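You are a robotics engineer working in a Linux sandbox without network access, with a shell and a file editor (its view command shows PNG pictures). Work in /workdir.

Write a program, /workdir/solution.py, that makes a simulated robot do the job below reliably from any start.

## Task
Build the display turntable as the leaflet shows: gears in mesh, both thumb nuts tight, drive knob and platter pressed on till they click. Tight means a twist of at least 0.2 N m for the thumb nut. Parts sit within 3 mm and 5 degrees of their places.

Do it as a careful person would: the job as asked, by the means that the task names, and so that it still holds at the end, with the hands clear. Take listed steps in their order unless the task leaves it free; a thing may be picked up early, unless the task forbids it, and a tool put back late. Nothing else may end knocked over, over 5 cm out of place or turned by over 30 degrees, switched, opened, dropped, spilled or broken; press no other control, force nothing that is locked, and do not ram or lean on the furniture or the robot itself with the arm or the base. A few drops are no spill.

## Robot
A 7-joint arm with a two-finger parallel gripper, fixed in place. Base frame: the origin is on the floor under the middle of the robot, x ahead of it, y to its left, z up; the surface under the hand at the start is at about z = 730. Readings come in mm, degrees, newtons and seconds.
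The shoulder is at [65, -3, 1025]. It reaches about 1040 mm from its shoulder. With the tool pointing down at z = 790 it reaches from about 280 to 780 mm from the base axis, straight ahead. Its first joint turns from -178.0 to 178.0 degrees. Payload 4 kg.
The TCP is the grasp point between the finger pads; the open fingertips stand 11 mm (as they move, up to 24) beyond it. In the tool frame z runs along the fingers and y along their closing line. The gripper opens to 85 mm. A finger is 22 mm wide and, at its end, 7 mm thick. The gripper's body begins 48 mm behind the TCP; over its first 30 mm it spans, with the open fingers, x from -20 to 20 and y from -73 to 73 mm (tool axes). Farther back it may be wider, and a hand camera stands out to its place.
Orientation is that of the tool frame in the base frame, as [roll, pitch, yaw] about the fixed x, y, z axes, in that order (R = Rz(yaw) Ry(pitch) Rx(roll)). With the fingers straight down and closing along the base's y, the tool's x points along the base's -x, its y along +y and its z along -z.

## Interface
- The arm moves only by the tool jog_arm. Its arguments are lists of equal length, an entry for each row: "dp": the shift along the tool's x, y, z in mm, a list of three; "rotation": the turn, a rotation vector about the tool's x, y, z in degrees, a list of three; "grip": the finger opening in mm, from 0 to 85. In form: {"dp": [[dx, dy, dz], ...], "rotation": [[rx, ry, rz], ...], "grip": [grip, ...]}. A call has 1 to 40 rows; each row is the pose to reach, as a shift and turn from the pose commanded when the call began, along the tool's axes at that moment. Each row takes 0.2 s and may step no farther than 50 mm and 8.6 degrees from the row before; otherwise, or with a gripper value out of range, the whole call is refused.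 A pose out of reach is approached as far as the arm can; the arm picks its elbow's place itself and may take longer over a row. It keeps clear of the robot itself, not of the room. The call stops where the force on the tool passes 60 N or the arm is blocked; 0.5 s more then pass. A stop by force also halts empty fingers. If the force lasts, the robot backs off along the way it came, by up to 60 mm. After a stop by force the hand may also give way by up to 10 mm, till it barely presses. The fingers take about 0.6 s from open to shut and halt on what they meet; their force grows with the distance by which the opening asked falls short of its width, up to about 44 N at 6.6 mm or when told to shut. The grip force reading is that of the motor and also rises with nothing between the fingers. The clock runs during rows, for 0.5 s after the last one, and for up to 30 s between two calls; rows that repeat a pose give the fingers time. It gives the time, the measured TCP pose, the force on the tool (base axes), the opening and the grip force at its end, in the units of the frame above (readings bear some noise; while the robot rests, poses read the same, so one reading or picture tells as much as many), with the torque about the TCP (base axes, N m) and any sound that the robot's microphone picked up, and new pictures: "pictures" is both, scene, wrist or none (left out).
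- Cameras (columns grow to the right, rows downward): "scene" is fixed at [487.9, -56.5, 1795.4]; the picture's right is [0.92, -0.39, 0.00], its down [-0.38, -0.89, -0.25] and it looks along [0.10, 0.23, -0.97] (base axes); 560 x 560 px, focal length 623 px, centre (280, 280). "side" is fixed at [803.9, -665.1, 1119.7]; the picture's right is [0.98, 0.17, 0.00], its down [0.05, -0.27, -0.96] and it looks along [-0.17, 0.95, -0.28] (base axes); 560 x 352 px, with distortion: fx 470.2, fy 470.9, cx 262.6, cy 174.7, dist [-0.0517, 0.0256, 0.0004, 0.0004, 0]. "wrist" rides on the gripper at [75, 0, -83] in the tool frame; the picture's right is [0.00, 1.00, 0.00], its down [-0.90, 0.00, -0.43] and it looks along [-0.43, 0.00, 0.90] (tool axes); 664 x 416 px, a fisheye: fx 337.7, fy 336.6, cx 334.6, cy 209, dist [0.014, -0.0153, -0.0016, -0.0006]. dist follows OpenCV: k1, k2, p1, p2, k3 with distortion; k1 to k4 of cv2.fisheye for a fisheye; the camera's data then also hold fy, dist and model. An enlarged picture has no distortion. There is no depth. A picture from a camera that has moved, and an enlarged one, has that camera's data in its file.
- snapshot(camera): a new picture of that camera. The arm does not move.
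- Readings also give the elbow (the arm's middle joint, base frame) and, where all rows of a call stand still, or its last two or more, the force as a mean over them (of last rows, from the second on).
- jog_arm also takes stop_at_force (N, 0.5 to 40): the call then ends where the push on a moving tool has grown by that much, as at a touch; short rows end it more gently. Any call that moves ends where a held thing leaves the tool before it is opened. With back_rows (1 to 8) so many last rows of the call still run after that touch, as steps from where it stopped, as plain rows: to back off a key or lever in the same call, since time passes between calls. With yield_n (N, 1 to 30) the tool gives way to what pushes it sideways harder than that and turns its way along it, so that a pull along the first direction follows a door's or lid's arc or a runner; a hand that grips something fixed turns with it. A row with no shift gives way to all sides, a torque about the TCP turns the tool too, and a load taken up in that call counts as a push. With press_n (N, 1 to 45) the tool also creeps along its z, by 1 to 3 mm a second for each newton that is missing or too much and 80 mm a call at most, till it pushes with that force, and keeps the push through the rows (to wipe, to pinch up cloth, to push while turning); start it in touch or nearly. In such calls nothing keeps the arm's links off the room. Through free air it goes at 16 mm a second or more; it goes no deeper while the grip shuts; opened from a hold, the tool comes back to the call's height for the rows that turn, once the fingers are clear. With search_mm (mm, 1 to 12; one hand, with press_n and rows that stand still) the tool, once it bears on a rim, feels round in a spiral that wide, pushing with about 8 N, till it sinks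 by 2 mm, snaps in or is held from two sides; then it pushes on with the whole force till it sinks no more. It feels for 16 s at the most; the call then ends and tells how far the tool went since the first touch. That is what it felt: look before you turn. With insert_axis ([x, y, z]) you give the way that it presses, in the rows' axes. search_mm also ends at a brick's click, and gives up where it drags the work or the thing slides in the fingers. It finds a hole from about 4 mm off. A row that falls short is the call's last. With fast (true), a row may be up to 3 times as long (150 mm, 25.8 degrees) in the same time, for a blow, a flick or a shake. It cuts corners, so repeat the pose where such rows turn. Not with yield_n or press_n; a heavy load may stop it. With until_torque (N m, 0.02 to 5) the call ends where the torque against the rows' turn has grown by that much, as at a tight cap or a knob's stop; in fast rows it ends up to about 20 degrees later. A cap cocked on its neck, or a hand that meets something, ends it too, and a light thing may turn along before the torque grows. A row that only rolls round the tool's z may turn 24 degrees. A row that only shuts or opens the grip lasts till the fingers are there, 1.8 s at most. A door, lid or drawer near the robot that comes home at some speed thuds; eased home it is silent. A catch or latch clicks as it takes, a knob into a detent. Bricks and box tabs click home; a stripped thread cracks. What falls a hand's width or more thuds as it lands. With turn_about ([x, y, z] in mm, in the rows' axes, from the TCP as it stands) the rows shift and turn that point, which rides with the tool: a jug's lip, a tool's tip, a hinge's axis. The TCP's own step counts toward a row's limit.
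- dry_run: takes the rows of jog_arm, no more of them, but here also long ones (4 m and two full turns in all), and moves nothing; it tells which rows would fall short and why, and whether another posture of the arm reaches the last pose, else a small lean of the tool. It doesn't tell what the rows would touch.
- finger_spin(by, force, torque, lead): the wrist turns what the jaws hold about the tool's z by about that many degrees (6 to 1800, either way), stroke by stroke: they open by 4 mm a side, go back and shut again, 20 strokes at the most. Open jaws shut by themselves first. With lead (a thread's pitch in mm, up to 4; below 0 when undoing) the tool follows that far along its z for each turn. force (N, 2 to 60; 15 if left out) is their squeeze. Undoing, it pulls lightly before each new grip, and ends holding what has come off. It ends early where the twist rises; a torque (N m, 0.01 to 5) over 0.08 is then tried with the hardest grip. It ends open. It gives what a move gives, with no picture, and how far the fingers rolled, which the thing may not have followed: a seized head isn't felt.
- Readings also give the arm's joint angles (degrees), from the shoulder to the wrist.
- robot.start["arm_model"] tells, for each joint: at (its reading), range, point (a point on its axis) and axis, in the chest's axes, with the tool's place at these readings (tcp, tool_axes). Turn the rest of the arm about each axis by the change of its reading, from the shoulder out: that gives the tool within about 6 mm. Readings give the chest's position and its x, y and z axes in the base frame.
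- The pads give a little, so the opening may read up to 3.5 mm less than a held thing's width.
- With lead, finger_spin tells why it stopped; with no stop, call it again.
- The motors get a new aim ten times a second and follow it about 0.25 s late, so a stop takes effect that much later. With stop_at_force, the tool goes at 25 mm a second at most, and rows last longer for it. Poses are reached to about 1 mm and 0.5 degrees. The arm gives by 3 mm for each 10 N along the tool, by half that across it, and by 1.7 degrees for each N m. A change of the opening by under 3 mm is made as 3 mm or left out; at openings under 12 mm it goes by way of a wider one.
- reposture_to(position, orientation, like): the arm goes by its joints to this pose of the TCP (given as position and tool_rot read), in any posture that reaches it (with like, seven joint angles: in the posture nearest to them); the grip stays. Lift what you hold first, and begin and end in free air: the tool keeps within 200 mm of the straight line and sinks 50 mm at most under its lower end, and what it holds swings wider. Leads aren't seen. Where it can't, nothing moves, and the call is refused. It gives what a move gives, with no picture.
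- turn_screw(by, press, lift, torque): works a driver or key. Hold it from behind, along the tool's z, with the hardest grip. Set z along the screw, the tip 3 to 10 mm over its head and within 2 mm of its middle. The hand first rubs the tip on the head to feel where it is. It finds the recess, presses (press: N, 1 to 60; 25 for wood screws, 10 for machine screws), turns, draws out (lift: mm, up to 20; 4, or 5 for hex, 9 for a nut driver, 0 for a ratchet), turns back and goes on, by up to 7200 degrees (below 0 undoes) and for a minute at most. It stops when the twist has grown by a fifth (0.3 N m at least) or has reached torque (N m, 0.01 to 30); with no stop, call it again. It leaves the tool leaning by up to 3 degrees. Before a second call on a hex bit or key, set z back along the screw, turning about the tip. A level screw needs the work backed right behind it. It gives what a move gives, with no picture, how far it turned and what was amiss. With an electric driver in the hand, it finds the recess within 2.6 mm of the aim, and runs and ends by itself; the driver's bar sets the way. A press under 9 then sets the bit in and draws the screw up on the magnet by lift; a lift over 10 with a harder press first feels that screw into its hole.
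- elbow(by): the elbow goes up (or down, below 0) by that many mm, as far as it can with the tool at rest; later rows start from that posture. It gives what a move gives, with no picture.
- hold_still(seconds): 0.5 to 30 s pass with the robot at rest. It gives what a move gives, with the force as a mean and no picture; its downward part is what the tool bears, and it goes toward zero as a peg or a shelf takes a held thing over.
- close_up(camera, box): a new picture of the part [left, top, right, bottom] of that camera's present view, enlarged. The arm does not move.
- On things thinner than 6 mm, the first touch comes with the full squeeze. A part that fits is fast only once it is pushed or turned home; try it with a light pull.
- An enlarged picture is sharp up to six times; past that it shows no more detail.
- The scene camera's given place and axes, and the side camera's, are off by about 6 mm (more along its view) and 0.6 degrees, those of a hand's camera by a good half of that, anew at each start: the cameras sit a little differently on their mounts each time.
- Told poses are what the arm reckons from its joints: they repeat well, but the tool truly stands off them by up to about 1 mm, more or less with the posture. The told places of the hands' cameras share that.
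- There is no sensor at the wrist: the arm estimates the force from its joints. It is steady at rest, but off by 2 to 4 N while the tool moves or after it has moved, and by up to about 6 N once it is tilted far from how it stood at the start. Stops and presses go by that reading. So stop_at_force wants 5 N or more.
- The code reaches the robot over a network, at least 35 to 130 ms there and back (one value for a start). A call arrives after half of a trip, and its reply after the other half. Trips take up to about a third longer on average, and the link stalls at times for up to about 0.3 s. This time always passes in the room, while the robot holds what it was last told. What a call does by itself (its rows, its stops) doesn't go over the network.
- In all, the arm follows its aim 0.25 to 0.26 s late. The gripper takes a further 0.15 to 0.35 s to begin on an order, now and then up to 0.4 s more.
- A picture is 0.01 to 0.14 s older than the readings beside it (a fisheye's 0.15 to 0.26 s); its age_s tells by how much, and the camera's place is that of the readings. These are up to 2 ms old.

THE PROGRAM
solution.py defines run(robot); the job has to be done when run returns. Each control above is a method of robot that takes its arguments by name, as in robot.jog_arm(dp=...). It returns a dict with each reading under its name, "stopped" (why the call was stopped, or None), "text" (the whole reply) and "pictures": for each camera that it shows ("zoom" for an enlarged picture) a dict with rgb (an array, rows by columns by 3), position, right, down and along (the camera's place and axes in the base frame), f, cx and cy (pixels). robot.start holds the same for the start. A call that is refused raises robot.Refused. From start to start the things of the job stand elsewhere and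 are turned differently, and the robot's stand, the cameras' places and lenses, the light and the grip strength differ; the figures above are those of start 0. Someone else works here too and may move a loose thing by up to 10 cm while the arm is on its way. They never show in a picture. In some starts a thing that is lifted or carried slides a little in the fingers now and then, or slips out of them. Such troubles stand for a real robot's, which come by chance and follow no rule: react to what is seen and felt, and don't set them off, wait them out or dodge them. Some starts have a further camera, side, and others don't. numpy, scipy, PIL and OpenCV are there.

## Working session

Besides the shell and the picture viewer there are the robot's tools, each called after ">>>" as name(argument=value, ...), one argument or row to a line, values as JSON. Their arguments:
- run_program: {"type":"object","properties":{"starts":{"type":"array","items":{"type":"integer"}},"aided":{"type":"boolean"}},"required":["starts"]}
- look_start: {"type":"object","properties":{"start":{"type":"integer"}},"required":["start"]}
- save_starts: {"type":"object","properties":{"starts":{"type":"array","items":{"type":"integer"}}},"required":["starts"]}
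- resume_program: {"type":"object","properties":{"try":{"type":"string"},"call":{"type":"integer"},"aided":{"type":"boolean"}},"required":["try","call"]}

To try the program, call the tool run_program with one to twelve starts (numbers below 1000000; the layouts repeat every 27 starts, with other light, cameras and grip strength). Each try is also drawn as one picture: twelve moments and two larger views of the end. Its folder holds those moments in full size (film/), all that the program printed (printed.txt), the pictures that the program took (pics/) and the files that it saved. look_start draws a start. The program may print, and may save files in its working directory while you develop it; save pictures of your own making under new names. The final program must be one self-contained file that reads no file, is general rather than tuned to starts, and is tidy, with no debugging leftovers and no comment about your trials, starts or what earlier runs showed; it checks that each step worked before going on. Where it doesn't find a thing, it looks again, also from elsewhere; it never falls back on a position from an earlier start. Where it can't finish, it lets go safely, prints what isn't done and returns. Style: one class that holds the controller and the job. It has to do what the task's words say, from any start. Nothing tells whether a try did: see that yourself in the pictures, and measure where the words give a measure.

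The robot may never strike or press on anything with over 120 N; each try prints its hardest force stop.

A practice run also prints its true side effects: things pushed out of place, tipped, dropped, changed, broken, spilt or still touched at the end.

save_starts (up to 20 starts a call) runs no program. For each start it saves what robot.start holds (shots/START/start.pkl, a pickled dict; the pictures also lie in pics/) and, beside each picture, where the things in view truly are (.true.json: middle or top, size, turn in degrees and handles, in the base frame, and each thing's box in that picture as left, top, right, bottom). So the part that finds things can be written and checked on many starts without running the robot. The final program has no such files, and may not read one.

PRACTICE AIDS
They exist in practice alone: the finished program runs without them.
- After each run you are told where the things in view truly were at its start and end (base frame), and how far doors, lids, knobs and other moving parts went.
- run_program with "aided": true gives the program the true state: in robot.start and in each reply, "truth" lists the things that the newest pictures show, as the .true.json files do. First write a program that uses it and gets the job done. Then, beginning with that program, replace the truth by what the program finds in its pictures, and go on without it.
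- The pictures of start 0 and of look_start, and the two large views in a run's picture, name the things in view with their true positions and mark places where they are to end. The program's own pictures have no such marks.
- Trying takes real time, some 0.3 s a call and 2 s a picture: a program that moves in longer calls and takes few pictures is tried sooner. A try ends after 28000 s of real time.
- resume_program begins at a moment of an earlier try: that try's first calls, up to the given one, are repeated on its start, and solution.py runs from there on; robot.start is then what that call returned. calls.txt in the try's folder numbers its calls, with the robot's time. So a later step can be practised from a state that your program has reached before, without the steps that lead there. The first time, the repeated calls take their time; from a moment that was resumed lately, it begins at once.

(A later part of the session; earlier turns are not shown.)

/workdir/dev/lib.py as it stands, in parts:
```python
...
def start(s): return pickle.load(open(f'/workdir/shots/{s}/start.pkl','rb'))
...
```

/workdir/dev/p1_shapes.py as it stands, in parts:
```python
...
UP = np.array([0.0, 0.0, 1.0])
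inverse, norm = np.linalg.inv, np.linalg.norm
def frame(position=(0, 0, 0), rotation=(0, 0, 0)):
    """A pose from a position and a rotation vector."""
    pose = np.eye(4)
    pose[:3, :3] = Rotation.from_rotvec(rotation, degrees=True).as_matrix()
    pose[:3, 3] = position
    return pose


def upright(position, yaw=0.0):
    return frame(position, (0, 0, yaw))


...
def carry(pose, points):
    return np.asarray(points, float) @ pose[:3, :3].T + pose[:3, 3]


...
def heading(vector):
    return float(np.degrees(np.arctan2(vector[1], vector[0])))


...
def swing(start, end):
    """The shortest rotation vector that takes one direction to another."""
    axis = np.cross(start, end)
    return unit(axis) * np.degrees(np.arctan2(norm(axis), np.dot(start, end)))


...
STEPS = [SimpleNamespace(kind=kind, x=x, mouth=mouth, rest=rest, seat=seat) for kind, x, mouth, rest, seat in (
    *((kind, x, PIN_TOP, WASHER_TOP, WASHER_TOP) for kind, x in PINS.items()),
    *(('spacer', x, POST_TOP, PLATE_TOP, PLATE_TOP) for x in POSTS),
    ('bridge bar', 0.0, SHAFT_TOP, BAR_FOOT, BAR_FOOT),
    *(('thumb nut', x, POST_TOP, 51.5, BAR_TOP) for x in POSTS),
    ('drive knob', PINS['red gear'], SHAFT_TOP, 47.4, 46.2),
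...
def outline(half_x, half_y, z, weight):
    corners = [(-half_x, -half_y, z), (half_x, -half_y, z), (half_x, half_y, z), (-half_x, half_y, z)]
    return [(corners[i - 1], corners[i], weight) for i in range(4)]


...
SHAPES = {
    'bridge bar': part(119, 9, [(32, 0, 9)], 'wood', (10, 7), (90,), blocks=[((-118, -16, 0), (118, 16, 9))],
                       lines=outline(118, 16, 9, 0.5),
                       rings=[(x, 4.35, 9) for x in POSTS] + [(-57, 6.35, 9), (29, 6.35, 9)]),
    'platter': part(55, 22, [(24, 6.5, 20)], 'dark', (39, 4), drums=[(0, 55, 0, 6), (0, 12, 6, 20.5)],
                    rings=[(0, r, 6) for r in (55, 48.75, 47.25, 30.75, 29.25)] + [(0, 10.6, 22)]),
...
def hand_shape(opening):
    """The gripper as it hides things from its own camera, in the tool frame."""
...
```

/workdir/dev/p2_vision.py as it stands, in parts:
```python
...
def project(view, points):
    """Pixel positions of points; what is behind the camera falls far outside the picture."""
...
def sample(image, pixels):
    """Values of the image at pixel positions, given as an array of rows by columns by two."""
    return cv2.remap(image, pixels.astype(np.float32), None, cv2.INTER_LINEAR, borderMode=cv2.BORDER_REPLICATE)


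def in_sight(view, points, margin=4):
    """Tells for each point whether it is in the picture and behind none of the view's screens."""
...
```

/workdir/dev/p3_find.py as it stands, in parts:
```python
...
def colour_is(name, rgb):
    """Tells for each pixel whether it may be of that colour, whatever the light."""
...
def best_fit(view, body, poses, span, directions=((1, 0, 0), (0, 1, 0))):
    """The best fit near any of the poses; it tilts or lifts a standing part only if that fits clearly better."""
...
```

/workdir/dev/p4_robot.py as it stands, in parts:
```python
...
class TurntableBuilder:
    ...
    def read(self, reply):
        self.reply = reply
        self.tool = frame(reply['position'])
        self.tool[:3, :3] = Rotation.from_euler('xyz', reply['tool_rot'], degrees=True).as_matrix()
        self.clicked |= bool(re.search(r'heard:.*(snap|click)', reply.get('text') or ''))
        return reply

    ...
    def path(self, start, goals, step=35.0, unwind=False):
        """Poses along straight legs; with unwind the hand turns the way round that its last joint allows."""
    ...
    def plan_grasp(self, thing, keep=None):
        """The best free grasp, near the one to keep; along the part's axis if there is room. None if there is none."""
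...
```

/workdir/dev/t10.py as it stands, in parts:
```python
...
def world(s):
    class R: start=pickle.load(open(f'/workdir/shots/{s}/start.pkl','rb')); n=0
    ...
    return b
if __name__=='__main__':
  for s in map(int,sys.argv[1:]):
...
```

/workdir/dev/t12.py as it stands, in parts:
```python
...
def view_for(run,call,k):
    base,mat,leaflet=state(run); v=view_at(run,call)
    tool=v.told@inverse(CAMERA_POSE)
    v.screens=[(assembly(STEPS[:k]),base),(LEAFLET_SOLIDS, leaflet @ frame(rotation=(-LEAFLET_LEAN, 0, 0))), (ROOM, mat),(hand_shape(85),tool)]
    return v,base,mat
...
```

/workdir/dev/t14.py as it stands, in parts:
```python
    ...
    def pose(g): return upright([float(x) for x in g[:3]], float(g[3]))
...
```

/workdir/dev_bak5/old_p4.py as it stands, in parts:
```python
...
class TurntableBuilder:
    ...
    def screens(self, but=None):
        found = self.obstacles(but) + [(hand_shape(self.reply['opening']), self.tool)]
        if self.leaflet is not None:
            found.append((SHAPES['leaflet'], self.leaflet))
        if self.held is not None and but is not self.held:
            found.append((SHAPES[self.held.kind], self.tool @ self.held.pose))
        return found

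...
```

```bash
cd /workdir; cat > /tmp/a.py <<'E'
import sys; sys.path.insert(0,'/workdir/dev')
from t10 import *
import collections
D=collections.defaultdict(list)
for s in range(20):
    b=world(s)
    if b is None or b.base is None: continue
    I=inverse(b.mat); lf=I@b.leaflet; bs=I@b.base
    print(s,'mat',np.round(b.mat[:2,3]),round(heading(b.mat[:3,0])),'shoulder in mat',np.round(carry(I,b.shoulder)[:2]),'leaflet',np.round(lf[:2,3]),round(heading(lf[:3,0]),1),'base',np.round(bs[:2,3]),round(heading(bs[:3,0])))
    for t in b.loose: D[t.kind].append(np.r_[carry(I,t.pose[:3,3])[:2],norm((t.pose[:3,3]-b.shoulder)[:2])])
for k,v in D.items():
    v=np.array(v); print(k,np.round(v.min(0)),np.round(v.max(0)), 'y sorted',np.round(np.sort(v[:,1])[-8:]))
E
python3 /tmp/a.py
```

```text
0 mat [629. 347.] -45 shoulder in mat [-157. -648.] leaflet [ 1. 45.] 0.1 base [ 68. -42.] -165
1 mat [543. 458.] -45 shoulder in mat [ -18. -665.] leaflet [-2. 44.] 0.1 base [ 18. -37.] 179
2 mat [505. 282.] -45 shoulder in mat [-119. -514.] leaflet [-2. 65.] -0.4 base [ -8. -70.] 3
3 mat [654. 418.] -45 shoulder in mat [-124. -716.] leaflet [-17.  44.] 0.7 base [-32. -51.] 9
4 mat [544. 148.] -90 shoulder in mat [ 148. -484.] leaflet [35. 77.] -1.0 base [  7. -28.] 5
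5 mat [561. 337.] -45 shoulder in mat [-111. -593.] leaflet [-4. 45.] -0.3 base [-34. -20.] 5
6 mat [625. 351.] -45 shoulder in mat [-155. -647.] leaflet [-17.  47.] 0.5 base [-10. -25.] 4
7 mat [612. 382.] -45 shoulder in mat [-125. -659.] leaflet [-4. 44.] -0.1 base [ 17. -45.] 2
8 mat [552. 416.] -45 shoulder in mat [ -54. -642.] leaflet [-60.  84.] -2.0 base [ -2. -24.] 2
9 mat [636.  58.] -90 shoulder in mat [  59. -576.] leaflet [13. 86.] 0.0 base [ 15. -20.] 1
10 mat [597. 310.] -45 shoulder in mat [-161. -599.] leaflet [-52.  38.] -1.0 base [-11. -70.] -180
11 mat [527. 375.] -45 shoulder in mat [ -68. -595.] leaflet [-37.  76.] 2.7 base [  1. -37.] -4
12 mat [607. 306.] -45 shoulder in mat [-174. -602.] leaflet [ 2. 77.] -0.4 base [-14. -46.] 10
13 mat [537. 464.] -45 shoulder in mat [ -11. -665.] leaflet [13. 44.] -0.2 base [-28. -66.] -5
14 mat [570. 357.] -45 shoulder in mat [-110. -612.] leaflet [ 1. 52.] 0.8 base [ -6. -65.] -10
15 mat [603. 381.] -45 shoulder in mat [-114. -653.] leaflet [20. 39.] 1.1 base [-27. -58.] -5
16 mat [600. 392.] -45 shoulder in mat [-100. -660.] leaflet [14. 49.] 0.8 base [ 43. -37.] 6
17 mat [675. 309.] -45 shoulder in mat [-216. -653.] leaflet [-20.  74.] -2.0 base [ -4. -41.] 0
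18 mat [637. 420.] -45 shoulder in mat [-116. -704.] leaflet [51. 48.] -0.9 base [-30. -41.] 0
19 mat [613. 457.] -44 shoulder in mat [ -76. -713.] leaflet [14. 40.] 0.1 base [-19. -61.] 9
red gear [-351. -208.  341.] [-146.  157.  844.] y sorted [ -9.  -6.  10.  43.  54.  59. 105. 157.]
yellow gear [-353. -235.  285.] [-45. 129. 793.] y sorted [-94. -93. -54. -14.   4.  12.  44. 129.]
white gear [-312. -223.  449.] [-102.  111.  792.] y sorted [-62. -61. -45. -36. -20.  28.  85. 111.]
bridge bar [ -71. -181.  367.] [  57. -125.  573.] y sorted [-151. -150. -148. -141. -136. -132. -128. -125.]
spacer [-343. -246.  368.] [ 42. 142. 858.] y sorted [-22. -14.  -8.  25.  29. 113. 113. 142.]
model mount [ 171. -214.  471.] [350. 202. 989.] y sorted [ 84. 103. 127. 133. 137. 162. 169. 202.]
thumb nut [ -92. -244.  422.] [356. 164. 846.] y sorted [-15.  22.  27.  50.  70.  73. 138. 164.]
drive knob [  -1. -214.  355.] [348. 169. 862.] y sorted [-143. -138. -136.  -87.  -48.  -31.  102.  169.]
platter [ 195. -129.  456.] [351.  57. 843.] y sorted [-33. -28. -28. -24. -23. -11.  26.  57.]
```

```bash
cd /workdir; cat > dev/t16.py <<'E'
"""where on the mat is there no grasp?"""
import sys; sys.path.insert(0,'/workdir/dev')
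from t10 import *
from multiprocessing import Pool
cv2.setNumThreads(1)
def one(a):
    s,kind=a; b=world(s); k=[st.kind for st in STEPS].index(kind); b.fitted=STEPS[:k]; body=SHAPES[kind]
    left=k<5; rows=[]
    for y in range(200,-41,-40):
        row=''
        for x in (range(-350,-169,30) if left else range(170,351,30)):
            b.loose=[]; pose=upright(carry(b.mat,(x,y,0)),0)
            lf=carry(inverse(b.leaflet),pose[:3,3])
            if abs(lf[0])<210+body.radius+10 and lf[1]>-body.radius-10: row+=' '; continue
            t=SimpleNamespace(kind=kind,pose=pose); b.loose=[t]
            p=b.plan_grasp(t); r=norm((pose[:3,3]-b.shoulder)[:2])
            row+=('X' if r<990 else 'x') if p is None else '.' if not p.slant else str(int(abs(p.slant))//10)
        rows.append(row)
    return rows
if __name__=='__main__':
    for s in map(int,sys.argv[1:]):
        kinds=[k for k in SHAPES if k!='bridge bar']
        with Pool(2) as p: R=p.map(one,[(s,k) for k in kinds],1)
        print(s,' '.join(f'{k[:11]:11}' for k in kinds))
        for i in range(len(R[0])): print('  ',' '.join(f'{r[i]:11}' for r in R))
E
time python3 dev/t16.py 18 7 4
```

```text
18 platter     white gear  yellow gear red gear    drive knob  model mount thumb nut   spacer     
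         x     444345      444345      444445           xx         xxx         xxx     444445     
         6     33323       333334      333334           X6         XX6         XX6     333334     
         5     22222       222224      222224          XX5         X55         X65     222224     
         3     22111       222112      222112          X43         343         643     221113     
         2     11110       111100      111100          423         223         323     111000     
         2     0000...     0000...     0000...     1111222     1111222     1111222     0000...    
   0001112     .......     .......     .......     0001112     0001112     0001112     ......0    
7 platter     white gear  yellow gear red gear    drive knob  model mount thumb nut   spacer     
       555     3334        3334        4444           X555        6555       X6555     4444       
       444     2223        2224        2223           6444        4444       X6444     2223       
       333     2123        2223        2223           4333        4333       X4333     2123       
       222     1112        1113        1112           4223        3223       X3223     1113       
       222     000.        000.        000.           2222        2222       22222     000.       
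       112     .......     .......     .......     0001112     0001112     0001112     .......    
   ...0011     .......     .......     .......     ...0011     ...0011     ...0011     .......    
4 platter     white gear  yellow gear red gear    drive knob  model mount thumb nut   spacer     
        33     33333       33333       33343           343         343         343     333435     
        ..     21112       21112       21112           4..         3..         3..     211124     
        ..     1100.       1100.       1100.           ...         ...         ...     1100.6     
        ..     00...       00...       00...           ...         ...         ...     00....     
        ..     0....       0......     0......     .......     .......     .......     0......    
   .......     .......     .......     .......     .......     .......     .......     .......    
   .......     .......     .......     .......     .......     .......     .......     .......    
real	1m16.726s
user	2m22.271s
sys	0m1.019s
```

```bash
cd /workdir; cat > dev/t17.py <<'E'
"""bar model variants on logged close-ups"""
import sys; sys.path.insert(0,'/workdir/dev')
from t12 import *
import copy
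def tipped(x,y,z,yaw,a,c):
    zz=np.radians([a,c,0.]); zz[2]=np.sqrt(max(1e-6,1-zz[0]**2-zz[1]**2))
    return frame((x,y,z),swing(UP,zz))@upright((0,0,0),yaw)
A=copy.copy(SHAPES['bridge bar']); A.lines=outline(118,16,9,0.5); A.rings=[r for r in A.rings if r[2]==9]
B=copy.copy(A); B.lines=A.lines+outline(118,16,0,0.5); B.rings=A.rings+[(x,r,0) for x,r,_ in A.rings]
C=copy.copy(B); C.rings=A.rings
for run in sorted(glob.glob('/workdir/runs/032_*')):
    run=run.split('/')[-1]; L=open(f'/workdir/runs/{run}/log.txt').read(); out=[]
    for m in list(re.finditer(r'\[(\d+)\] (part|held) bridge bar <\((\S+) (\S+) (\S+) \| yaw (\S+) tip (\S+) (\S+)\) sup (\S+)',L))[:9]:
        call=int(m.group(1)); pose=tipped(*map(float,m.groups()[2:8]))
        v,base,mat=view_for(run,call,5); w=float(re.findall(r' w(\S+) q',L[:m.start()])[-1])
        v.screens[-1]=(hand_shape(w),v.screens[-1][1])
        if m.group(2)=='held': v.screens=v.screens[-1:]
        z=carry(inverse(base),pose[:3,3])[2]
        if m.group(2)=='part' and z>20: pose=base@frame((0,0,35))
        r=[best_fit(v,b,[pose],3) for b in (A,B,C)]
        pts=carry(r[0].pose,np.linspace((-110,0,7),(110,0,7),12)+np.outer(np.arange(12)%2*2-1,(0,10,0)))
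        share=(colour_is('wood',sample(v.smooth,project(v,pts)[None])[0])&in_sight(v,pts)).mean()
        out.append(f"{m.group(2)[0]}{z:.0f}:"+'/'.join(f'{s.support:.2f}' for s in r)+f' c{share:.1f}'+(' dz'+'/'.join(f'{(s.pose-pose)[2,3]:.1f}' for s in r) if m.group(2)=='part' and z>20 else ''))
    print(run,' | '.join(out))
E
python3 dev/t17.py
```

```text
032_start35 p0:1.00/0.96/0.96 c1.0 | p-0:1.00/1.00/1.00 c1.0 | h79:0.99/0.99/0.99 c1.0 | h74:0.94/0.94/0.94 c1.0 | p58:0.46/0.46/0.46 c0.4 dz-0.1/-0.1/-0.1 | p42:0.55/0.54/0.54 c0.2 dz0.5/0.4/0.4 | p37:0.55/0.57/0.57 c0.4 dz1.5/1.1/1.1 | p41:0.47/0.45/0.45 c0.2 dz0.5/0.5/0.5 | p42:0.56/0.56/0.56 c0.4 dz1.7/1.6/1.6
032_start36 p0:1.00/1.00/1.00 c1.0 | p-0:0.99/0.99/0.99 c1.0 | h80:0.99/0.99/0.99 c0.9 | h78:1.00/1.00/1.00 c0.9 | h64:0.99/0.99/0.99 c0.9 | p35:0.79/0.86/0.86 c1.0 dz0.2/0.1/0.1
032_start37 p0:1.00/0.99/0.99 c1.0 | p0:1.00/1.00/1.00 c1.0 | p41:0.64/0.54/0.54 c0.2 dz-0.6/0.1/0.1 | p35:0.64/0.57/0.57 c0.2 dz0.3/0.3/0.3 | p-1:0.50/0.50/0.50 c0.7 | p0:1.00/1.00/1.00 c1.0 | p0:1.00/1.00/1.00 c1.0 | h80:0.90/0.90/0.90 c1.0 | h79:0.90/0.90/0.90 c1.0
032_start38 p0:1.00/0.94/0.94 c1.0 | p-0:1.00/1.00/1.00 c1.0 | h81:0.95/0.95/0.95 c1.0 | h78:0.91/0.91/0.91 c1.0 | h64:0.94/0.94/0.94 c1.0 | p35:0.86/0.77/0.77 c1.0 dz0.3/0.2/0.2 | p38:0.92/0.93/0.93 c0.8 dz2.6/2.4/2.4 | p35:0.87/0.80/0.80 c1.0 dz0.2/-0.0/-0.0
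032_start39 p-0:1.00/0.93/0.93 c1.0 | p0:1.00/1.00/1.00 c1.0 | h80:0.96/0.96/0.96 c1.0 | h78:0.97/0.97/0.97 c1.0 | h64:0.97/0.97/0.97 c1.0 | p35:0.96/0.96/0.96 c1.0 dz-0.0/-0.1/-0.1
032_start40 p1:1.00/0.93/0.93 c1.0 | p0:0.87/0.87/0.87 c1.0 | h79:0.75/0.75/0.75 c1.0 | h78:0.78/0.78/0.78 c1.0 | h64:0.76/0.76/0.76 c1.0 | p35:0.80/0.78/0.78 c1.0 dz0.4/0.4/0.4 | p38:0.85/0.87/0.87 c0.8 dz2.3/2.2/2.2 | p36:0.84/0.74/0.74 c1.0 dz0.6/0.5/0.5 | p38:0.81/0.85/0.85 c0.8 dz2.3/2.2/2.2
032_start41 p-0:1.00/0.93/0.93 c1.0 | p0:1.00/1.00/1.00 c1.0 | h79:0.91/0.91/0.91 c1.0 | h78:0.91/0.91/0.91 c1.0 | h64:0.92/0.92/0.92 c1.0 | p35:0.91/0.86/0.86 c1.0 dz0.2/0.2/0.2
032_start42 p-0:1.00/1.00/1.00 c1.0 | p0:1.00/1.00/1.00 c1.0 | h80:0.98/0.98/0.98 c1.0 | h78:0.99/0.99/0.99 c1.0 | h64:1.00/1.00/1.00 c1.0 | p35:0.97/0.93/0.93 c1.0 dz0.2/0.2/0.2
032_start43 p0:1.00/1.00/1.00 c1.0 | p0:1.00/1.00/1.00 c1.0 | h80:0.99/0.99/0.99 c1.0 | h78:0.99/0.99/0.99 c1.0 | h64:0.96/0.96/0.96 c1.0 | p35:0.94/0.91/0.91 c1.0 dz0.2/0.2/0.2
032_start44 p0:1.00/0.99/0.99 c1.0 | p0:0.95/0.95/0.95 c1.0 | h80:0.90/0.90/0.90 c1.0 | p42:0.51/0.49/0.49 c0.2 dz0.4/0.3/0.3 | p41:0.49/0.47/0.47 c0.2 dz2.4/2.4/2.4 | p0:1.00/0.95/0.95 c1.0 | p0:1.00/0.93/0.93 c1.0 | p0:1.00/1.00/1.00 c0.8 | h81:0.99/0.99/0.99 c0.6
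032_start45 p0:1.00/0.93/0.93 c1.0 | p0:1.00/1.00/1.00 c1.0 | h80:0.98/0.98/0.98 c1.0 | h75:1.00/1.00/1.00 c1.0 | h64:0.96/0.96/0.96 c1.0 | p35:0.90/0.84/0.84 c1.0 dz0.2/0.2/0.2
032_start46 p-0:1.00/0.93/0.93 c1.0 | p0:1.00/1.00/1.00 c1.0 | h79:0.97/0.97/0.97 c0.9 | h78:0.98/0.98/0.98 c0.9 | h64:0.94/0.94/0.94 c0.9 | p35:0.82/0.83/0.83 c1.0 dz0.1/0.1/0.1
```

```bash
cd /workdir; ls; ls dev; wc -l dev/p*.py
```

```text
__pycache__
dev
dev_bak1
dev_bak2
dev_bak3
dev_bak4
dev_bak5
pics
runs
shots
solution.py
start0
common.py
devhook.py
e1.py
e2.py
e3.py
e4.py
e5.py
e6.py
e7.py
e8.py
e9.py
ed.py
fitbase.py
fitbase2.py
fitparts.py
geo.py
inject.py
inject2.py
last_full.py
lib.py
mk.sh
mont.py
old_p4.py
old_p4b.py
p1_shapes.py
p2_vision.py
p3_find.py
p4_robot.py
pic.py
post.py
res.sh
resume.py
show.py
slides.py
t1.py
t10.py
t11.py
t12.py
t13.py
t14.py
t15.py
t16.py
t17.py
t2.py
t3.py
t4.py
t5.py
t6.py
t7.py
t8.py
t9.py
  295 dev/p1_shapes.py
  195 dev/p2_vision.py
  216 dev/p3_find.py
  923 dev/p4_robot.py
   14 dev/pic.py
    7 dev/post.py
 1650 total
```

```bash
cd /workdir; cat dev/p1_shapes.py dev/p2_vision.py
```

```text
"""Builds the display turntable in the order of its leaflet.

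Lengths are in mm, angles in degrees and poses are 4 x 4 matrices in the robot's base frame.
Things are found and measured by fitting their outlines to the edges in the pictures.
"""
import re
from functools import cache
from itertools import islice, product
from types import SimpleNamespace

import cv2
import numpy as np
from scipy.optimize import least_squares
from scipy.spatial.transform import Rotation

# ---------------------------------------------------------------- geometry

UP = np.array([0.0, 0.0, 1.0])
inverse, norm = np.linalg.inv, np.linalg.norm


def frame(position=(0, 0, 0), rotation=(0, 0, 0)):
    """A pose from a position and a rotation vector."""
    pose = np.eye(4)
    pose[:3, :3] = Rotation.from_rotvec(rotation, degrees=True).as_matrix()
    pose[:3, 3] = position
    return pose


def upright(position, yaw=0.0):
    return frame(position, (0, 0, yaw))


def shifted(pose, by):
    return frame(by) @ pose


def carry(pose, points):
    return np.asarray(points, float) @ pose[:3, :3].T + pose[:3, 3]


def rotation_of(pose):
    return Rotation.from_matrix(pose[:3, :3]).as_rotvec(degrees=True)


def heading(vector):
    return float(np.degrees(np.arctan2(vector[1], vector[0])))


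def level(azimuth):
    return np.array([np.cos(np.radians(azimuth)), np.sin(np.radians(azimuth)), 0.0])


def unit(vectors):
    return vectors / np.maximum(norm(vectors, axis=-1, keepdims=True), 1e-9)


def wrap(angle, period=360.0):
    return (angle + period / 2) % period - period / 2


def swing(start, end):
    """The shortest rotation vector that takes one direction to another."""
    axis = np.cross(start, end)
    return unit(axis) * np.degrees(np.arctan2(norm(axis), np.dot(start, end)))


def tilt_of(pose):
    return float(norm(swing(UP, pose[:3, 2])))


def hand_pose(position, yaw, lean=(0, 0, 0)):
    """The tool pointing down with its camera towards yaw, then leant by a rotation vector."""
    return frame(position, lean) @ upright((0, 0, 0), yaw) @ frame(rotation=(180, 0, 0))


def yaw_and_lean(pose):
    lean = swing(-UP, pose[:3, 2])
    return heading((frame(rotation=-lean) @ pose)[:3, 0]), lean


def lean_towards(azimuth, tilt):
    return level(azimuth - 90) * tilt


def lean_to_stand(pose):
    """The lean of the hand towards its camera at which a part, so posed in the tool frame, stands upright."""
    return float(np.degrees(np.arctan2(pose[0, 2], -pose[2, 2])))


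def circle(radius, count):
    angles = np.linspace(0, 2 * np.pi, count, endpoint=False)
    return radius * np.column_stack([np.cos(angles), np.sin(angles), np.zeros(count)])


def lowest(body, pose):
    return carry(pose, body.hull)[:, 2].min()


def middle_of(body, pose):
    return carry(pose, UP * body.height / 2)


def core_of(body, pose):
    """Points inside the body, so posed, that pictures from above show in its colour."""
    return carry(pose, body.core if tilt_of(pose) < 45 else body.bulk)


def flipped(body, pose):
    return pose @ frame(UP * body.height, (180, 0, 0))


def distance_to(body, pose, points):
    """The distance of each point from the body's solids; below zero inside them."""
    local = carry(inverse(pose), points)
    excess = [np.column_stack([np.hypot(local[:, 0] - x, local[:, 1]) - radius,
                               np.maximum(z0 - local[:, 2], local[:, 2] - z1)])
              for x, radius, z0, z1 in body.drums]
    excess += [np.maximum(np.subtract(low, local), local - high) for low, high in body.blocks]
    return np.min([norm(np.maximum(e, 0), axis=1) + np.minimum(e.max(axis=1), 0) for e in excess], axis=0)


def hidden_by(body, pose, points, eye):
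    """Tells for each point whether the body stands between it and the eye."""
    to_body = inverse(pose)
    start = carry(to_body, points)
    ray = carry(to_body, eye) - start
    ray[np.abs(ray) < 1e-9] = 1e-9
    hidden = np.zeros(len(start), bool)
    for x, radius, z0, z1 in body.drums:
        ends = np.clip(np.sort((np.array([z0 + 0.05, z1 - 0.05]) - start[:, 2:]) / ray[:, 2:]), 0, 1)
        offset, flat = start[:, :2] - (x, 0), ray[:, :2]
        nearest = np.clip(-(offset * flat).sum(1) / (flat * flat).sum(1), ends[:, 0], ends[:, 1])
        hidden |= (ends[:, 1] > ends[:, 0]) & (norm(offset + flat * nearest[:, None], axis=1) < radius - 0.12)
    for low, high in body.blocks:
        ends = np.sort(np.stack([(np.add(low, 0.05) - start) / ray, (np.add(high, -0.05) - start) / ray]), axis=0)
        hidden |= np.maximum(ends[0].max(1), 0) < np.minimum(ends[1].min(1), 1)
    return hidden


# ---------------------------------------------------------------- the kit

PLATE_HALF = np.array([125.0, 45.0])
POSTS = (-103.0, 103.0)
PINS = {'white gear': 29.0, 'yellow gear': -21.5, 'red gear': -57.0}
PLATE_TOP, WASHER_TOP, PIN_TOP, BAR_FOOT, BAR_TOP, POST_TOP, SHAFT_TOP = 12.0, 14.0, 30.0, 35.0, 44.0, 57.0, 58.0
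THREAD_PITCH = 1.25

# Each step: the part, its x on the base, and the heights of its foot where it meets what it goes onto,
# where it comes to rest by itself, and in the finished turntable.
STEPS = [SimpleNamespace(kind=kind, x=x, mouth=mouth, rest=rest, seat=seat) for kind, x, mouth, rest, seat in (
    *((kind, x, PIN_TOP, WASHER_TOP, WASHER_TOP) for kind, x in PINS.items()),
    *(('spacer', x, POST_TOP, PLATE_TOP, PLATE_TOP) for x in POSTS),
    ('bridge bar', 0.0, SHAFT_TOP, BAR_FOOT, BAR_FOOT),
    *(('thumb nut', x, POST_TOP, 51.5, BAR_TOP) for x in POSTS),
    ('drive knob', PINS['red gear'], SHAFT_TOP, 47.4, 46.2),
    ('platter', PINS['white gear'], SHAFT_TOP, 47.4, 46.2),
    ('model mount', PINS['white gear'], 68.2, 52.2, 52.2))]
PUSH_FITS = ('drive knob', 'platter')


def shape(drums=(), blocks=(), rings=(), walls=(), lines=(), teeth=0, **more):
    """A thing in its own frame, standing on z = 0 with everything round centred on the x axis.

    Solids: drums (x, radius, z0, z1) and blocks (low corner, high corner).
    Edges: rings (x, radius, z), walls (x, radius, z0, z1) and lines (start, end, weight).
    """
    return SimpleNamespace(drums=list(drums), blocks=list(blocks), rings=list(rings),
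                           walls=list(walls), lines=list(lines), teeth=teeth, **more)


def outline(half_x, half_y, z, weight):
    corners = [(-half_x, -half_y, z), (half_x, -half_y, z), (half_x, half_y, z), (-half_x, half_y, z)]
    return [(corners[i - 1], corners[i], weight) for i in range(4)]


def part(radius, height, grips, colour, face, topples=(), **edges):
    """A loose part.

    grips: each a width and two heights between which the fingers can hold it; it is built in by the first.
    face: the radius and height of a ring inside it that pictures show in its colour.
    topples: the tilts at which it comes to rest when it has fallen over.
    """
    body = shape(radius=radius, height=height, grips=grips, width=grips[0][0], colour=colour, topples=topples, **edges)
    body.rights_from = 0.6 * np.degrees(np.arctan2(radius, min(height / 2, 13)))
    body.core = circle(face[0], 24) + UP * face[1]
    body.bulk = np.vstack([circle(0.6 * r, 12) + UP * np.mean(ends) for _, r, *ends in body.drums]
                          + [np.linspace(low, high, 14)[1:-1] for low, high in body.blocks])
    body.hull = np.vstack([circle(r, 16) + UP * z for _, r, *ends in body.drums for z in ends]
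                          + [np.linspace((low[0], y, z), (high[0], y, z), 15) for low, high in body.blocks
                             for y, z in product((low[1], high[1]), (low[2], high[2]))])
    return body


def gear(teeth, shaft, colour, topples):
    root, tip = 1.25 * teeth - 3.125, 1.25 * teeth + 2.5
    drums = [(0, tip, 0, 6), (0, root, 6, 8), (0, 9, 8, 20)]
    rings = [(0, root, 0), (0, 3.2, 0), (0, root, 8), (0, 9, 20)]
    walls = [(0, 9, 8, 20)]
    if shaft:
        drums += [(0, 6, 20, 31.2), (0, 4.5, 31.2, 42.8)]
        rings += [(0, 6, 31.2), (0, 4.5, 42.8), (0, 3.3, 44)]
        walls += [(0, 6, 20, 31.2), (0, 4.5, 31.2, 42.8)]
    else:
        rings += [(0, 3.2, 20)]
    return part(tip, 44 if shaft else 20, [(18, 8, 20), (2 * tip, 0, 7)], colour, (root - 1.5, 6), topples,
                drums=drums, rings=rings, walls=walls, teeth=teeth)


SHAPES = {
    'bridge bar': part(119, 9, [(32, 0, 9)], 'wood', (10, 7), (90,), blocks=[((-118, -16, 0), (118, 16, 9))],
                       lines=outline(118, 16, 9, 0.5),
                       rings=[(x, 4.35, 9) for x in POSTS] + [(-57, 6.35, 9), (29, 6.35, 9)]),
    'platter': part(55, 22, [(24, 6.5, 20)], 'dark', (39, 4), drums=[(0, 55, 0, 6), (0, 12, 6, 20.5)],
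                    rings=[(0, r, 6) for r in (55, 48.75, 47.25, 30.75, 29.25)] + [(0, 10.6, 22)]),
    'white gear': gear(24, True, 'white', (127,)),
    'yellow gear': gear(16, False, 'yellow', (134,)),
    'red gear': gear(12, True, 'red', (109,)),
    'drive knob': part(18, 20, [(36, 1.5, 17)], 'blue', (13, 16), (90, 180), drums=[(0, 18, 0, 17), (0, 15, 17, 20)],
                       rings=[(0, 15, 20), (0, 18, 17), (0, 18, 0)], walls=[(0, 18, 0, 17)]),
    'model mount': part(16, 66, [(32, 2.5, 19), (8, 28, 56)], 'metal', (11, 19), (90, 103),
                        drums=[(0, 16, 0, 19), (0, 8, 19, 24), (0, 4, 24, 58), (0, 6, 58, 63)],
                        rings=[(0, 16, 19), (0, 16, 0), (0, 6, 63), (0, 3, 66)],
                        walls=[(0, 16, 0, 19), (0, 4, 26, 56)]),
    'thumb nut': part(13, 13, [(26, 1, 13)], 'metal', (9, 10), (90, 180), drums=[(0, 8, 0, 4), (0, 13, 4, 13)],
                      rings=[(0, 13, 13), (0, 4.35, 13), (0, 13, 4), (0, 8, 0), (0, 5.1, 0)],
                      walls=[(0, 13, 4, 13), (0, 8, 0, 4)]),
    'spacer': part(9, 23, [(18, 2, 23)], 'dark', (6.7, 19), (90,), drums=[(0, 9, 0, 23)],
                   rings=[(0, r, z) for r in (9, 4.35) for z in (0, 23)], walls=[(0, 9, 0, 23)]),
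}


def assembly(steps):
    """The base with the parts of these steps on it, as one shape."""
    whole = shape([(x, 3, WASHER_TOP, PIN_TOP - 1) for x in PINS.values()]
                  + [(x, 4, PLATE_TOP, POST_TOP - 1) for x in POSTS],
                  blocks=[((*-PLATE_HALF, 0), (*PLATE_HALF, 10.9))], lines=outline(124.6, 44.4, 11.1, 0.1),
                  rings=[(x, r, z) for x in PINS.values() for r, z in ((7, WASHER_TOP), (2, PIN_TOP))]
                  + [(x, 3, POST_TOP) for x in POSTS],
                  walls=[(x, 4, PLATE_TOP, POST_TOP - 4) for x in POSTS], radius=133, height=POST_TOP,
                  colour='plate', core=np.array([(x, y, 10) for x in range(-120, 121, 20) for y in (-38, 38)]),
                  hull=np.array([(*PLATE_HALF * signs, 0) for signs in product((-1, 1), repeat=2)]))
    for step in steps:
        body, at = SHAPES[step.kind], np.array([step.x, 0, step.seat])
        whole.drums += [(x + step.x, r, z0 + step.seat, z1 + step.seat) for x, r, z0, z1 in body.drums]
        whole.walls += [(x + step.x, r, z0 + step.seat, z1 + step.seat) for x, r, z0, z1 in body.walls]
        whole.rings += [(x + step.x, r, z + step.seat) for x, r, z in body.rings]
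        whole.blocks += [(at + low, at + high) for low, high in body.blocks]
        whole.lines += [(at + start, at + end, weight) for start, end, weight in body.lines]
        whole.height = max(whole.height, step.seat + body.height)
    return whole


# The mat's frame is at its middle, with y towards the wall. ROOM is the wall and the exhibits beside the mat.
MAT_HALF, MAT_THICKNESS, BENCH_TOP = np.array([337.0, 237.0]), 2.0, 730.0
ROOM = shape(blocks=[((-2000, 243, -50), (2000, 500, 2000)), ((-1200, 55, -50), (-432, 243, 170))])

# The leaflet's frame is at the middle of its foot. Its solids, sheet and stand, lean back from there.
LEAFLET_LEAN = 27.0
LEAFLET_SOLIDS = shape(blocks=[((-210, 0.2, 0), (210, 3, 297)), ((-180, 3, -200), (180, 300, 297))])
LEAFLET_EDGES = shape(lines=[((-210, 0, 0), (210, 0, 0), 1)] + [((x, 0, 0), (x, 135, 265), 1) for x in (-210, 210)])

# ---------------------------------------------------------------- the hand

CAMERA_POSE = frame((75, 0, -83), (0, -25.5, 0)) @ upright((0, 0, 0), 90)


def finger_reach(opening):
    """How far the fingertips stand beyond the TCP; the fingers swing forward as they shut."""
    return np.sqrt(57.15 ** 2 - (opening / 2 - 5.44) ** 2) - 32.7


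def hand_shape(opening):
    """The gripper as it hides things from its own camera, in the tool frame."""
    gap, tip = opening / 2, finger_reach(opening)
    blocks = [((-22, -45, -140), (22, 45, -55))]
    for low, high in (((-12, gap - 0.8, tip - 39), (12, gap + 14, tip + 1.5)),
                      ((-20, gap - 3, -60), (20, gap + 32, tip - 39))):
        blocks += [(low, high), ((low[0], -high[1], low[2]), (high[0], -low[1], high[2]))]
    return shape(blocks=blocks)


def hand_balls(opening):
    """The hand and wrist as balls (x, y, z, radius) in the tool frame."""
    gap, tip = opening / 2, finger_reach(opening)
    side = [(x, gap + r, tip - back, r) for back, r in ((4, 4), (12, 5), (21, 6.5), (31, 7))
            for x in (r - 11, 0, 11 - r)]
    side += [(x, y, z, 13) for x in (-7, 7)
             for y, z in ((gap + 17, tip - 48), (gap / 2 + 38, tip / 2 - 60), (50 + gap / 4, -78))]
    side += [(0, 22, -76, 24), (52, 28, -148, 23)]
    middle = [(-44, 0, -97, 27), (81, 0, -95, 26), (50, 0, -115, 14)]
    middle += [(0, 0, z, 42) for z in (-115, -145, -175, -205)] + [(0, 0, z, 52) for z in (-250, -310)]
    return np.array(side + [(x, -y, z, r) for x, y, z, r in side] + middle)


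# ---------------------------------------------------------------- pictures


def make_view(picture, correction):
    """A picture with its camera; the correction is the error of the camera's told pose."""
    told = np.eye(4)
    told[:3, :3] = Rotation.from_matrix(
        np.column_stack([picture['right'], picture['down'], picture['along']])).as_matrix()
    told[:3, 3] = picture['position']
    return SimpleNamespace(
        told=told, pose=told @ correction, rgb=picture['rgb'],
        smooth=cv2.GaussianBlur(picture['rgb'].astype(np.float32), (0, 0), 0.9),
        focal=np.array([picture['f'], picture.get('fy', picture['f'])]),
        centre=np.array([picture['cx'], picture['cy']]),
        model=picture.get('model'), dist=picture.get('dist'), screens=[])


def project(view, points):
    """Pixel positions of points; what is behind the camera falls far outside the picture."""
    local = carry(inverse(view.pose), points)
    flat, depth = local[..., :2], local[..., 2:]
    if view.model == 'fisheye':
        radius = np.maximum(norm(flat, axis=-1, keepdims=True), 1e-9)
        angle = np.arctan2(radius, depth)
        flat = flat / radius * angle * np.polyval([*view.dist[::-1], 1], np.minimum(angle, 1.4) ** 2)
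    else:
        flat = flat / np.maximum(depth, 1e-3)
        if view.dist is not None:
            square = np.minimum((flat ** 2).sum(-1, keepdims=True), 1.5)
            flat = flat * (1 + view.dist[0] * square + view.dist[1] * square ** 2)
    return np.clip(flat * view.focal + view.centre - 0.5, -3e4, 3e4)


def sample(image, pixels):
    """Values of the image at pixel positions, given as an array of rows by columns by two."""
    return cv2.remap(image, pixels.astype(np.float32), None, cv2.INTER_LINEAR, borderMode=cv2.BORDER_REPLICATE)


def in_sight(view, points, margin=4):
    """Tells for each point whether it is in the picture and behind none of the view's screens."""
    pixels = project(view, points)
    seen = ((pixels > margin) & (pixels < np.array(view.rgb.shape[1::-1]) - margin)).all(axis=-1)
    for body, pose in view.screens:
        seen[seen] = ~hidden_by(body, pose, points[seen], view.pose[:3, 3])
    return seen


def pixels_per_mm(view, point):
    return view.focal[0] / norm(point - view.pose[:3, 3])


def edges_from(body, eye):
    """Points, tangents and weights along the edges that the body shows to an eye, all in its own frame."""
    pieces = []
    for x, radius, z in body.rings:
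        spokes = circle(1, int(np.clip(radius * 5, 20, 56)))
        toward = unit(eye - (x, 0, z))
        if abs(toward[2]) < 0.2:
            spokes = spokes[spokes @ toward > 0.3]
        pieces.append((spokes * radius + (x, 0, z), np.cross(UP, spokes), 1.0))
    lines = list(body.lines)
    for x, radius, z0, z1 in body.walls:
        toward = eye - (x, 0, 0)
        spread = np.degrees(np.arccos(min(1.0, radius / max(norm(toward[:2]), 1e-6))))
        if spread > 45:
            for side in (-1, 1):
                foot = level(heading(toward) + side * spread) * radius + (x, 0, 0)
                lines.append((foot + UP * z0, foot + UP * z1, 1.0))
    for start, end, weight in lines:
        run = np.subtract(end, start)
        count = int(np.clip(norm(run) / 1.5, 5, 24))
        along = (np.arange(count)[:, None] + 1) / (count + 1)
        pieces.append((start + along * run, np.tile(unit(run), (count, 1)), weight))
    points, tangents = (np.vstack([piece[i] for piece in pieces]) for i in (0, 1))
    weights = np.concatenate([np.full(len(piece[0]), piece[2]) for piece in pieces])
    shown = ~hidden_by(body, np.eye(4), points, eye)
    return points[shown], tangents[shown], weights[shown]


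def edge_points(view, body, pose):
    """Points along the body's edges that the view should show.

    Gives for each: its place in the body's frame and in the world, its weight, its pixel, the
    direction across the edge in the picture and in the world, and the pixels per mm that way.
    """
    local, tangent, weight = edges_from(body, carry(inverse(pose), view.pose[:3, 3]))
    world = carry(pose, local)
    keep = in_sight(view, world)
    local, world, tangent = local[keep], world[keep], tangent[keep] @ pose[:3, :3].T
    across = unit(np.cross(world - view.pose[:3, 3], tangent))
    pixel = project(view, world)
    normal = unit(project(view, world + 0.1 * tangent) - pixel)[:, ::-1] * (1, -1)
    scale = ((project(view, world + 0.1 * across) - pixel) * normal).sum(1) / 0.1
    return SimpleNamespace(local=local, world=world, weight=weight[keep], pixel=pixel, across=across,
                           normal=normal * np.sign(scale)[:, None], scale=np.maximum(np.abs(scale), 1e-3))


def match_edges(view, edges, reach):
    """Looks across each edge point for the picture's edge; adds its offset in mm and its strength to the points."""
    width = max(2.0, reach * float(np.median(edges.scale)))
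    steps = np.arange(-np.ceil(width) - 1, np.ceil(width) + 1.01, 0.5)
    line = edges.pixel[:, None] + edges.normal[:, None] * steps[:, None]
    sideways = edges.normal[:, None, ::-1] * (1, -1)
    colours = sum(sample(view.smooth, line + k * sideways) for k in (-1.5, 0, 1.5)) / 3
    slope = norm(colours[:, 2:] - colours[:, :-2], axis=2)
    steps = steps[2:-2]
    left, middle, right = slope[:, :-2], slope[:, 1:-1], slope[:, 2:]
    merit = np.where((middle >= left) & (middle >= right), np.sqrt(middle) * np.exp(-0.8 * (steps / width) ** 2), 0)
    best = np.arange(len(merit)), merit.argmax(axis=1)
    curve = np.minimum(left[best] - 2 * middle[best] + right[best], -1e-6)
    offset = steps[best[1]] + np.clip(0.25 * (left[best] - right[best]) / curve, -0.5, 0.5)
    edges.offset, edges.strength = offset / edges.scale, np.where(merit[best] > 0, middle[best], 0)


def edge_map(image, blur):
    """The colour structure tensor (xx, xy, yy) of an image."""
    soft = cv2.GaussianBlur(image, (0, 0), blur)
    dx, dy = (cv2.Sobel(soft, cv2.CV_32F, *order) * (blur / 8) for order in ((1, 0), (0, 1)))
    return np.dstack([(dx * dx).sum(2), (dx * dy).sum(2), (dy * dy).sum(2)])


def edge_merit(tensor, nx, ny):
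    """Between 0 and 1: how clearly there is an edge across the direction (nx, ny)."""
    across = tensor[..., 0] * nx * nx + 2 * tensor[..., 1] * nx * ny + tensor[..., 2] * ny * ny
    along = tensor[..., 0] + tensor[..., 2] - across
    clear = np.maximum(np.sqrt(np.maximum(across, 0)) - 1.5 * np.sqrt(np.maximum(along, 0)), 0)
    return clear / (clear + 4)


def snap(view, body, poses, span, directions=((1, 0, 0), (0, 1, 0)), step=0.7):
    """The poses, each shifted by up to span along two directions to where its edges show best; the best first."""
    blur = round(max(1.0, 0.6 * step * pixels_per_mm(view, poses[0][:3, 3])), 1)
    maps = vars(view).setdefault('edge_maps', {})
    if blur not in maps:
        maps[blur] = edge_map(view.rgb.astype(np.float32), blur)
    ticks = np.arange(-round(span / step), round(span / step) + 1) * step
    grid = np.stack(np.meshgrid(ticks, ticks), axis=-1).reshape(-1, 2)
    directions = np.asarray(directions, float)
    rated = []
    for pose in poses:
        edges = edge_points(view, body, pose)
        if len(edges.local) >= 12:
            pixels = project(view, edges.world[None] + (grid @ directions)[:, None])
            merit = (edge_merit(sample(maps[blur], pixels), *edges.normal.T) - 0.2) @ edges.weight
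            rated.append((merit.max(), shifted(pose, grid[merit.argmax()] @ directions)))
    return [pose for _, pose in sorted(rated, key=lambda each: -each[0])] or poses


def fit(view, body, pose, slack, reaches=(1.5, 1.0, 0.6, 0.5), more_views=()):
    """Moves the pose till the body's edges lie on those of the picture, or of all the pictures.

    slack: how far the pose may be off along and about its own x, y, z axes (0 holds it fixed).
    Gives the pose, its support (the least share of edge points that meet an edge in a view) and those points.
    """
    slack, views = np.asarray(slack, float), (view, *more_views)
    first, change = pose, np.zeros(6)
    for reach in (*reaches, None):
        shown = [edge_points(each, body, pose) for each in views]
        if min(len(each.local) for each in shown) < 20:
            return SimpleNamespace(pose=pose, support=0.0, count=0)
        for each, edges in zip(views, shown):
            match_edges(each, edges, reach or reaches[-1])
        edges = SimpleNamespace(**{key: np.concatenate([vars(each)[key] for each in shown]) for key in vars(shown[0])})
        weight = edges.weight * np.clip((edges.strength - 1.5) / 4, 0, 1)
        if reach is None:
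            break
        across = edges.across @ pose[:3, :3]
        effect = np.hstack([across, np.radians(np.cross(edges.local, across))]) * slack
        softness = np.maximum(reach / 4, 0.35 / edges.scale)
        step = np.zeros(6)
        for _ in range(6):
            trust = weight / (1 + ((edges.offset - effect @ step) / softness) ** 2) / (2 * softness) ** 2
            step = np.linalg.solve(effect.T @ (effect * trust[:, None]) + np.eye(6),
                                   effect.T @ (trust * edges.offset) - change)
        change += step
        pose = first @ frame((change * slack)[:3], (change * slack)[3:])
    support = min(np.average((np.abs(each.offset) < np.maximum(0.25 * len(views), 0.9 / each.scale))
                             & (each.strength > 2.5), weights=each.weight) for each in shown)
    return SimpleNamespace(pose=pose, support=float(support), count=len(weight), local=edges.local, weight=weight,
                           across=edges.across, found=edges.world + edges.across * edges.offset[:, None])


def tooth_phase(view, body, pose):
    """The heading of one of the gear's teeth and how clearly the teeth show."""
    spokes = circle(1, 16 * body.teeth)
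    points = carry(pose, spokes * (1.25 * body.teeth + 0.3) + UP * 7)
    seen = in_sight(view, points) & ~hidden_by(body, pose, points, view.pose[:3, 3])
    if seen.sum() < 48:
        return 0.0, 0.0
    tint = sample(view.smooth, project(view, points[seen])[None])[0, :, 0]
    wave = (tint - tint.mean()) @ (spokes[seen] @ (1, 1j, 0)) ** body.teeth
    phase = heading(pose[:3, 0]) + np.degrees(np.angle(wave)) / body.teeth
    return phase, float(abs(wave) / seen.sum() / (tint.std() + 1))
```

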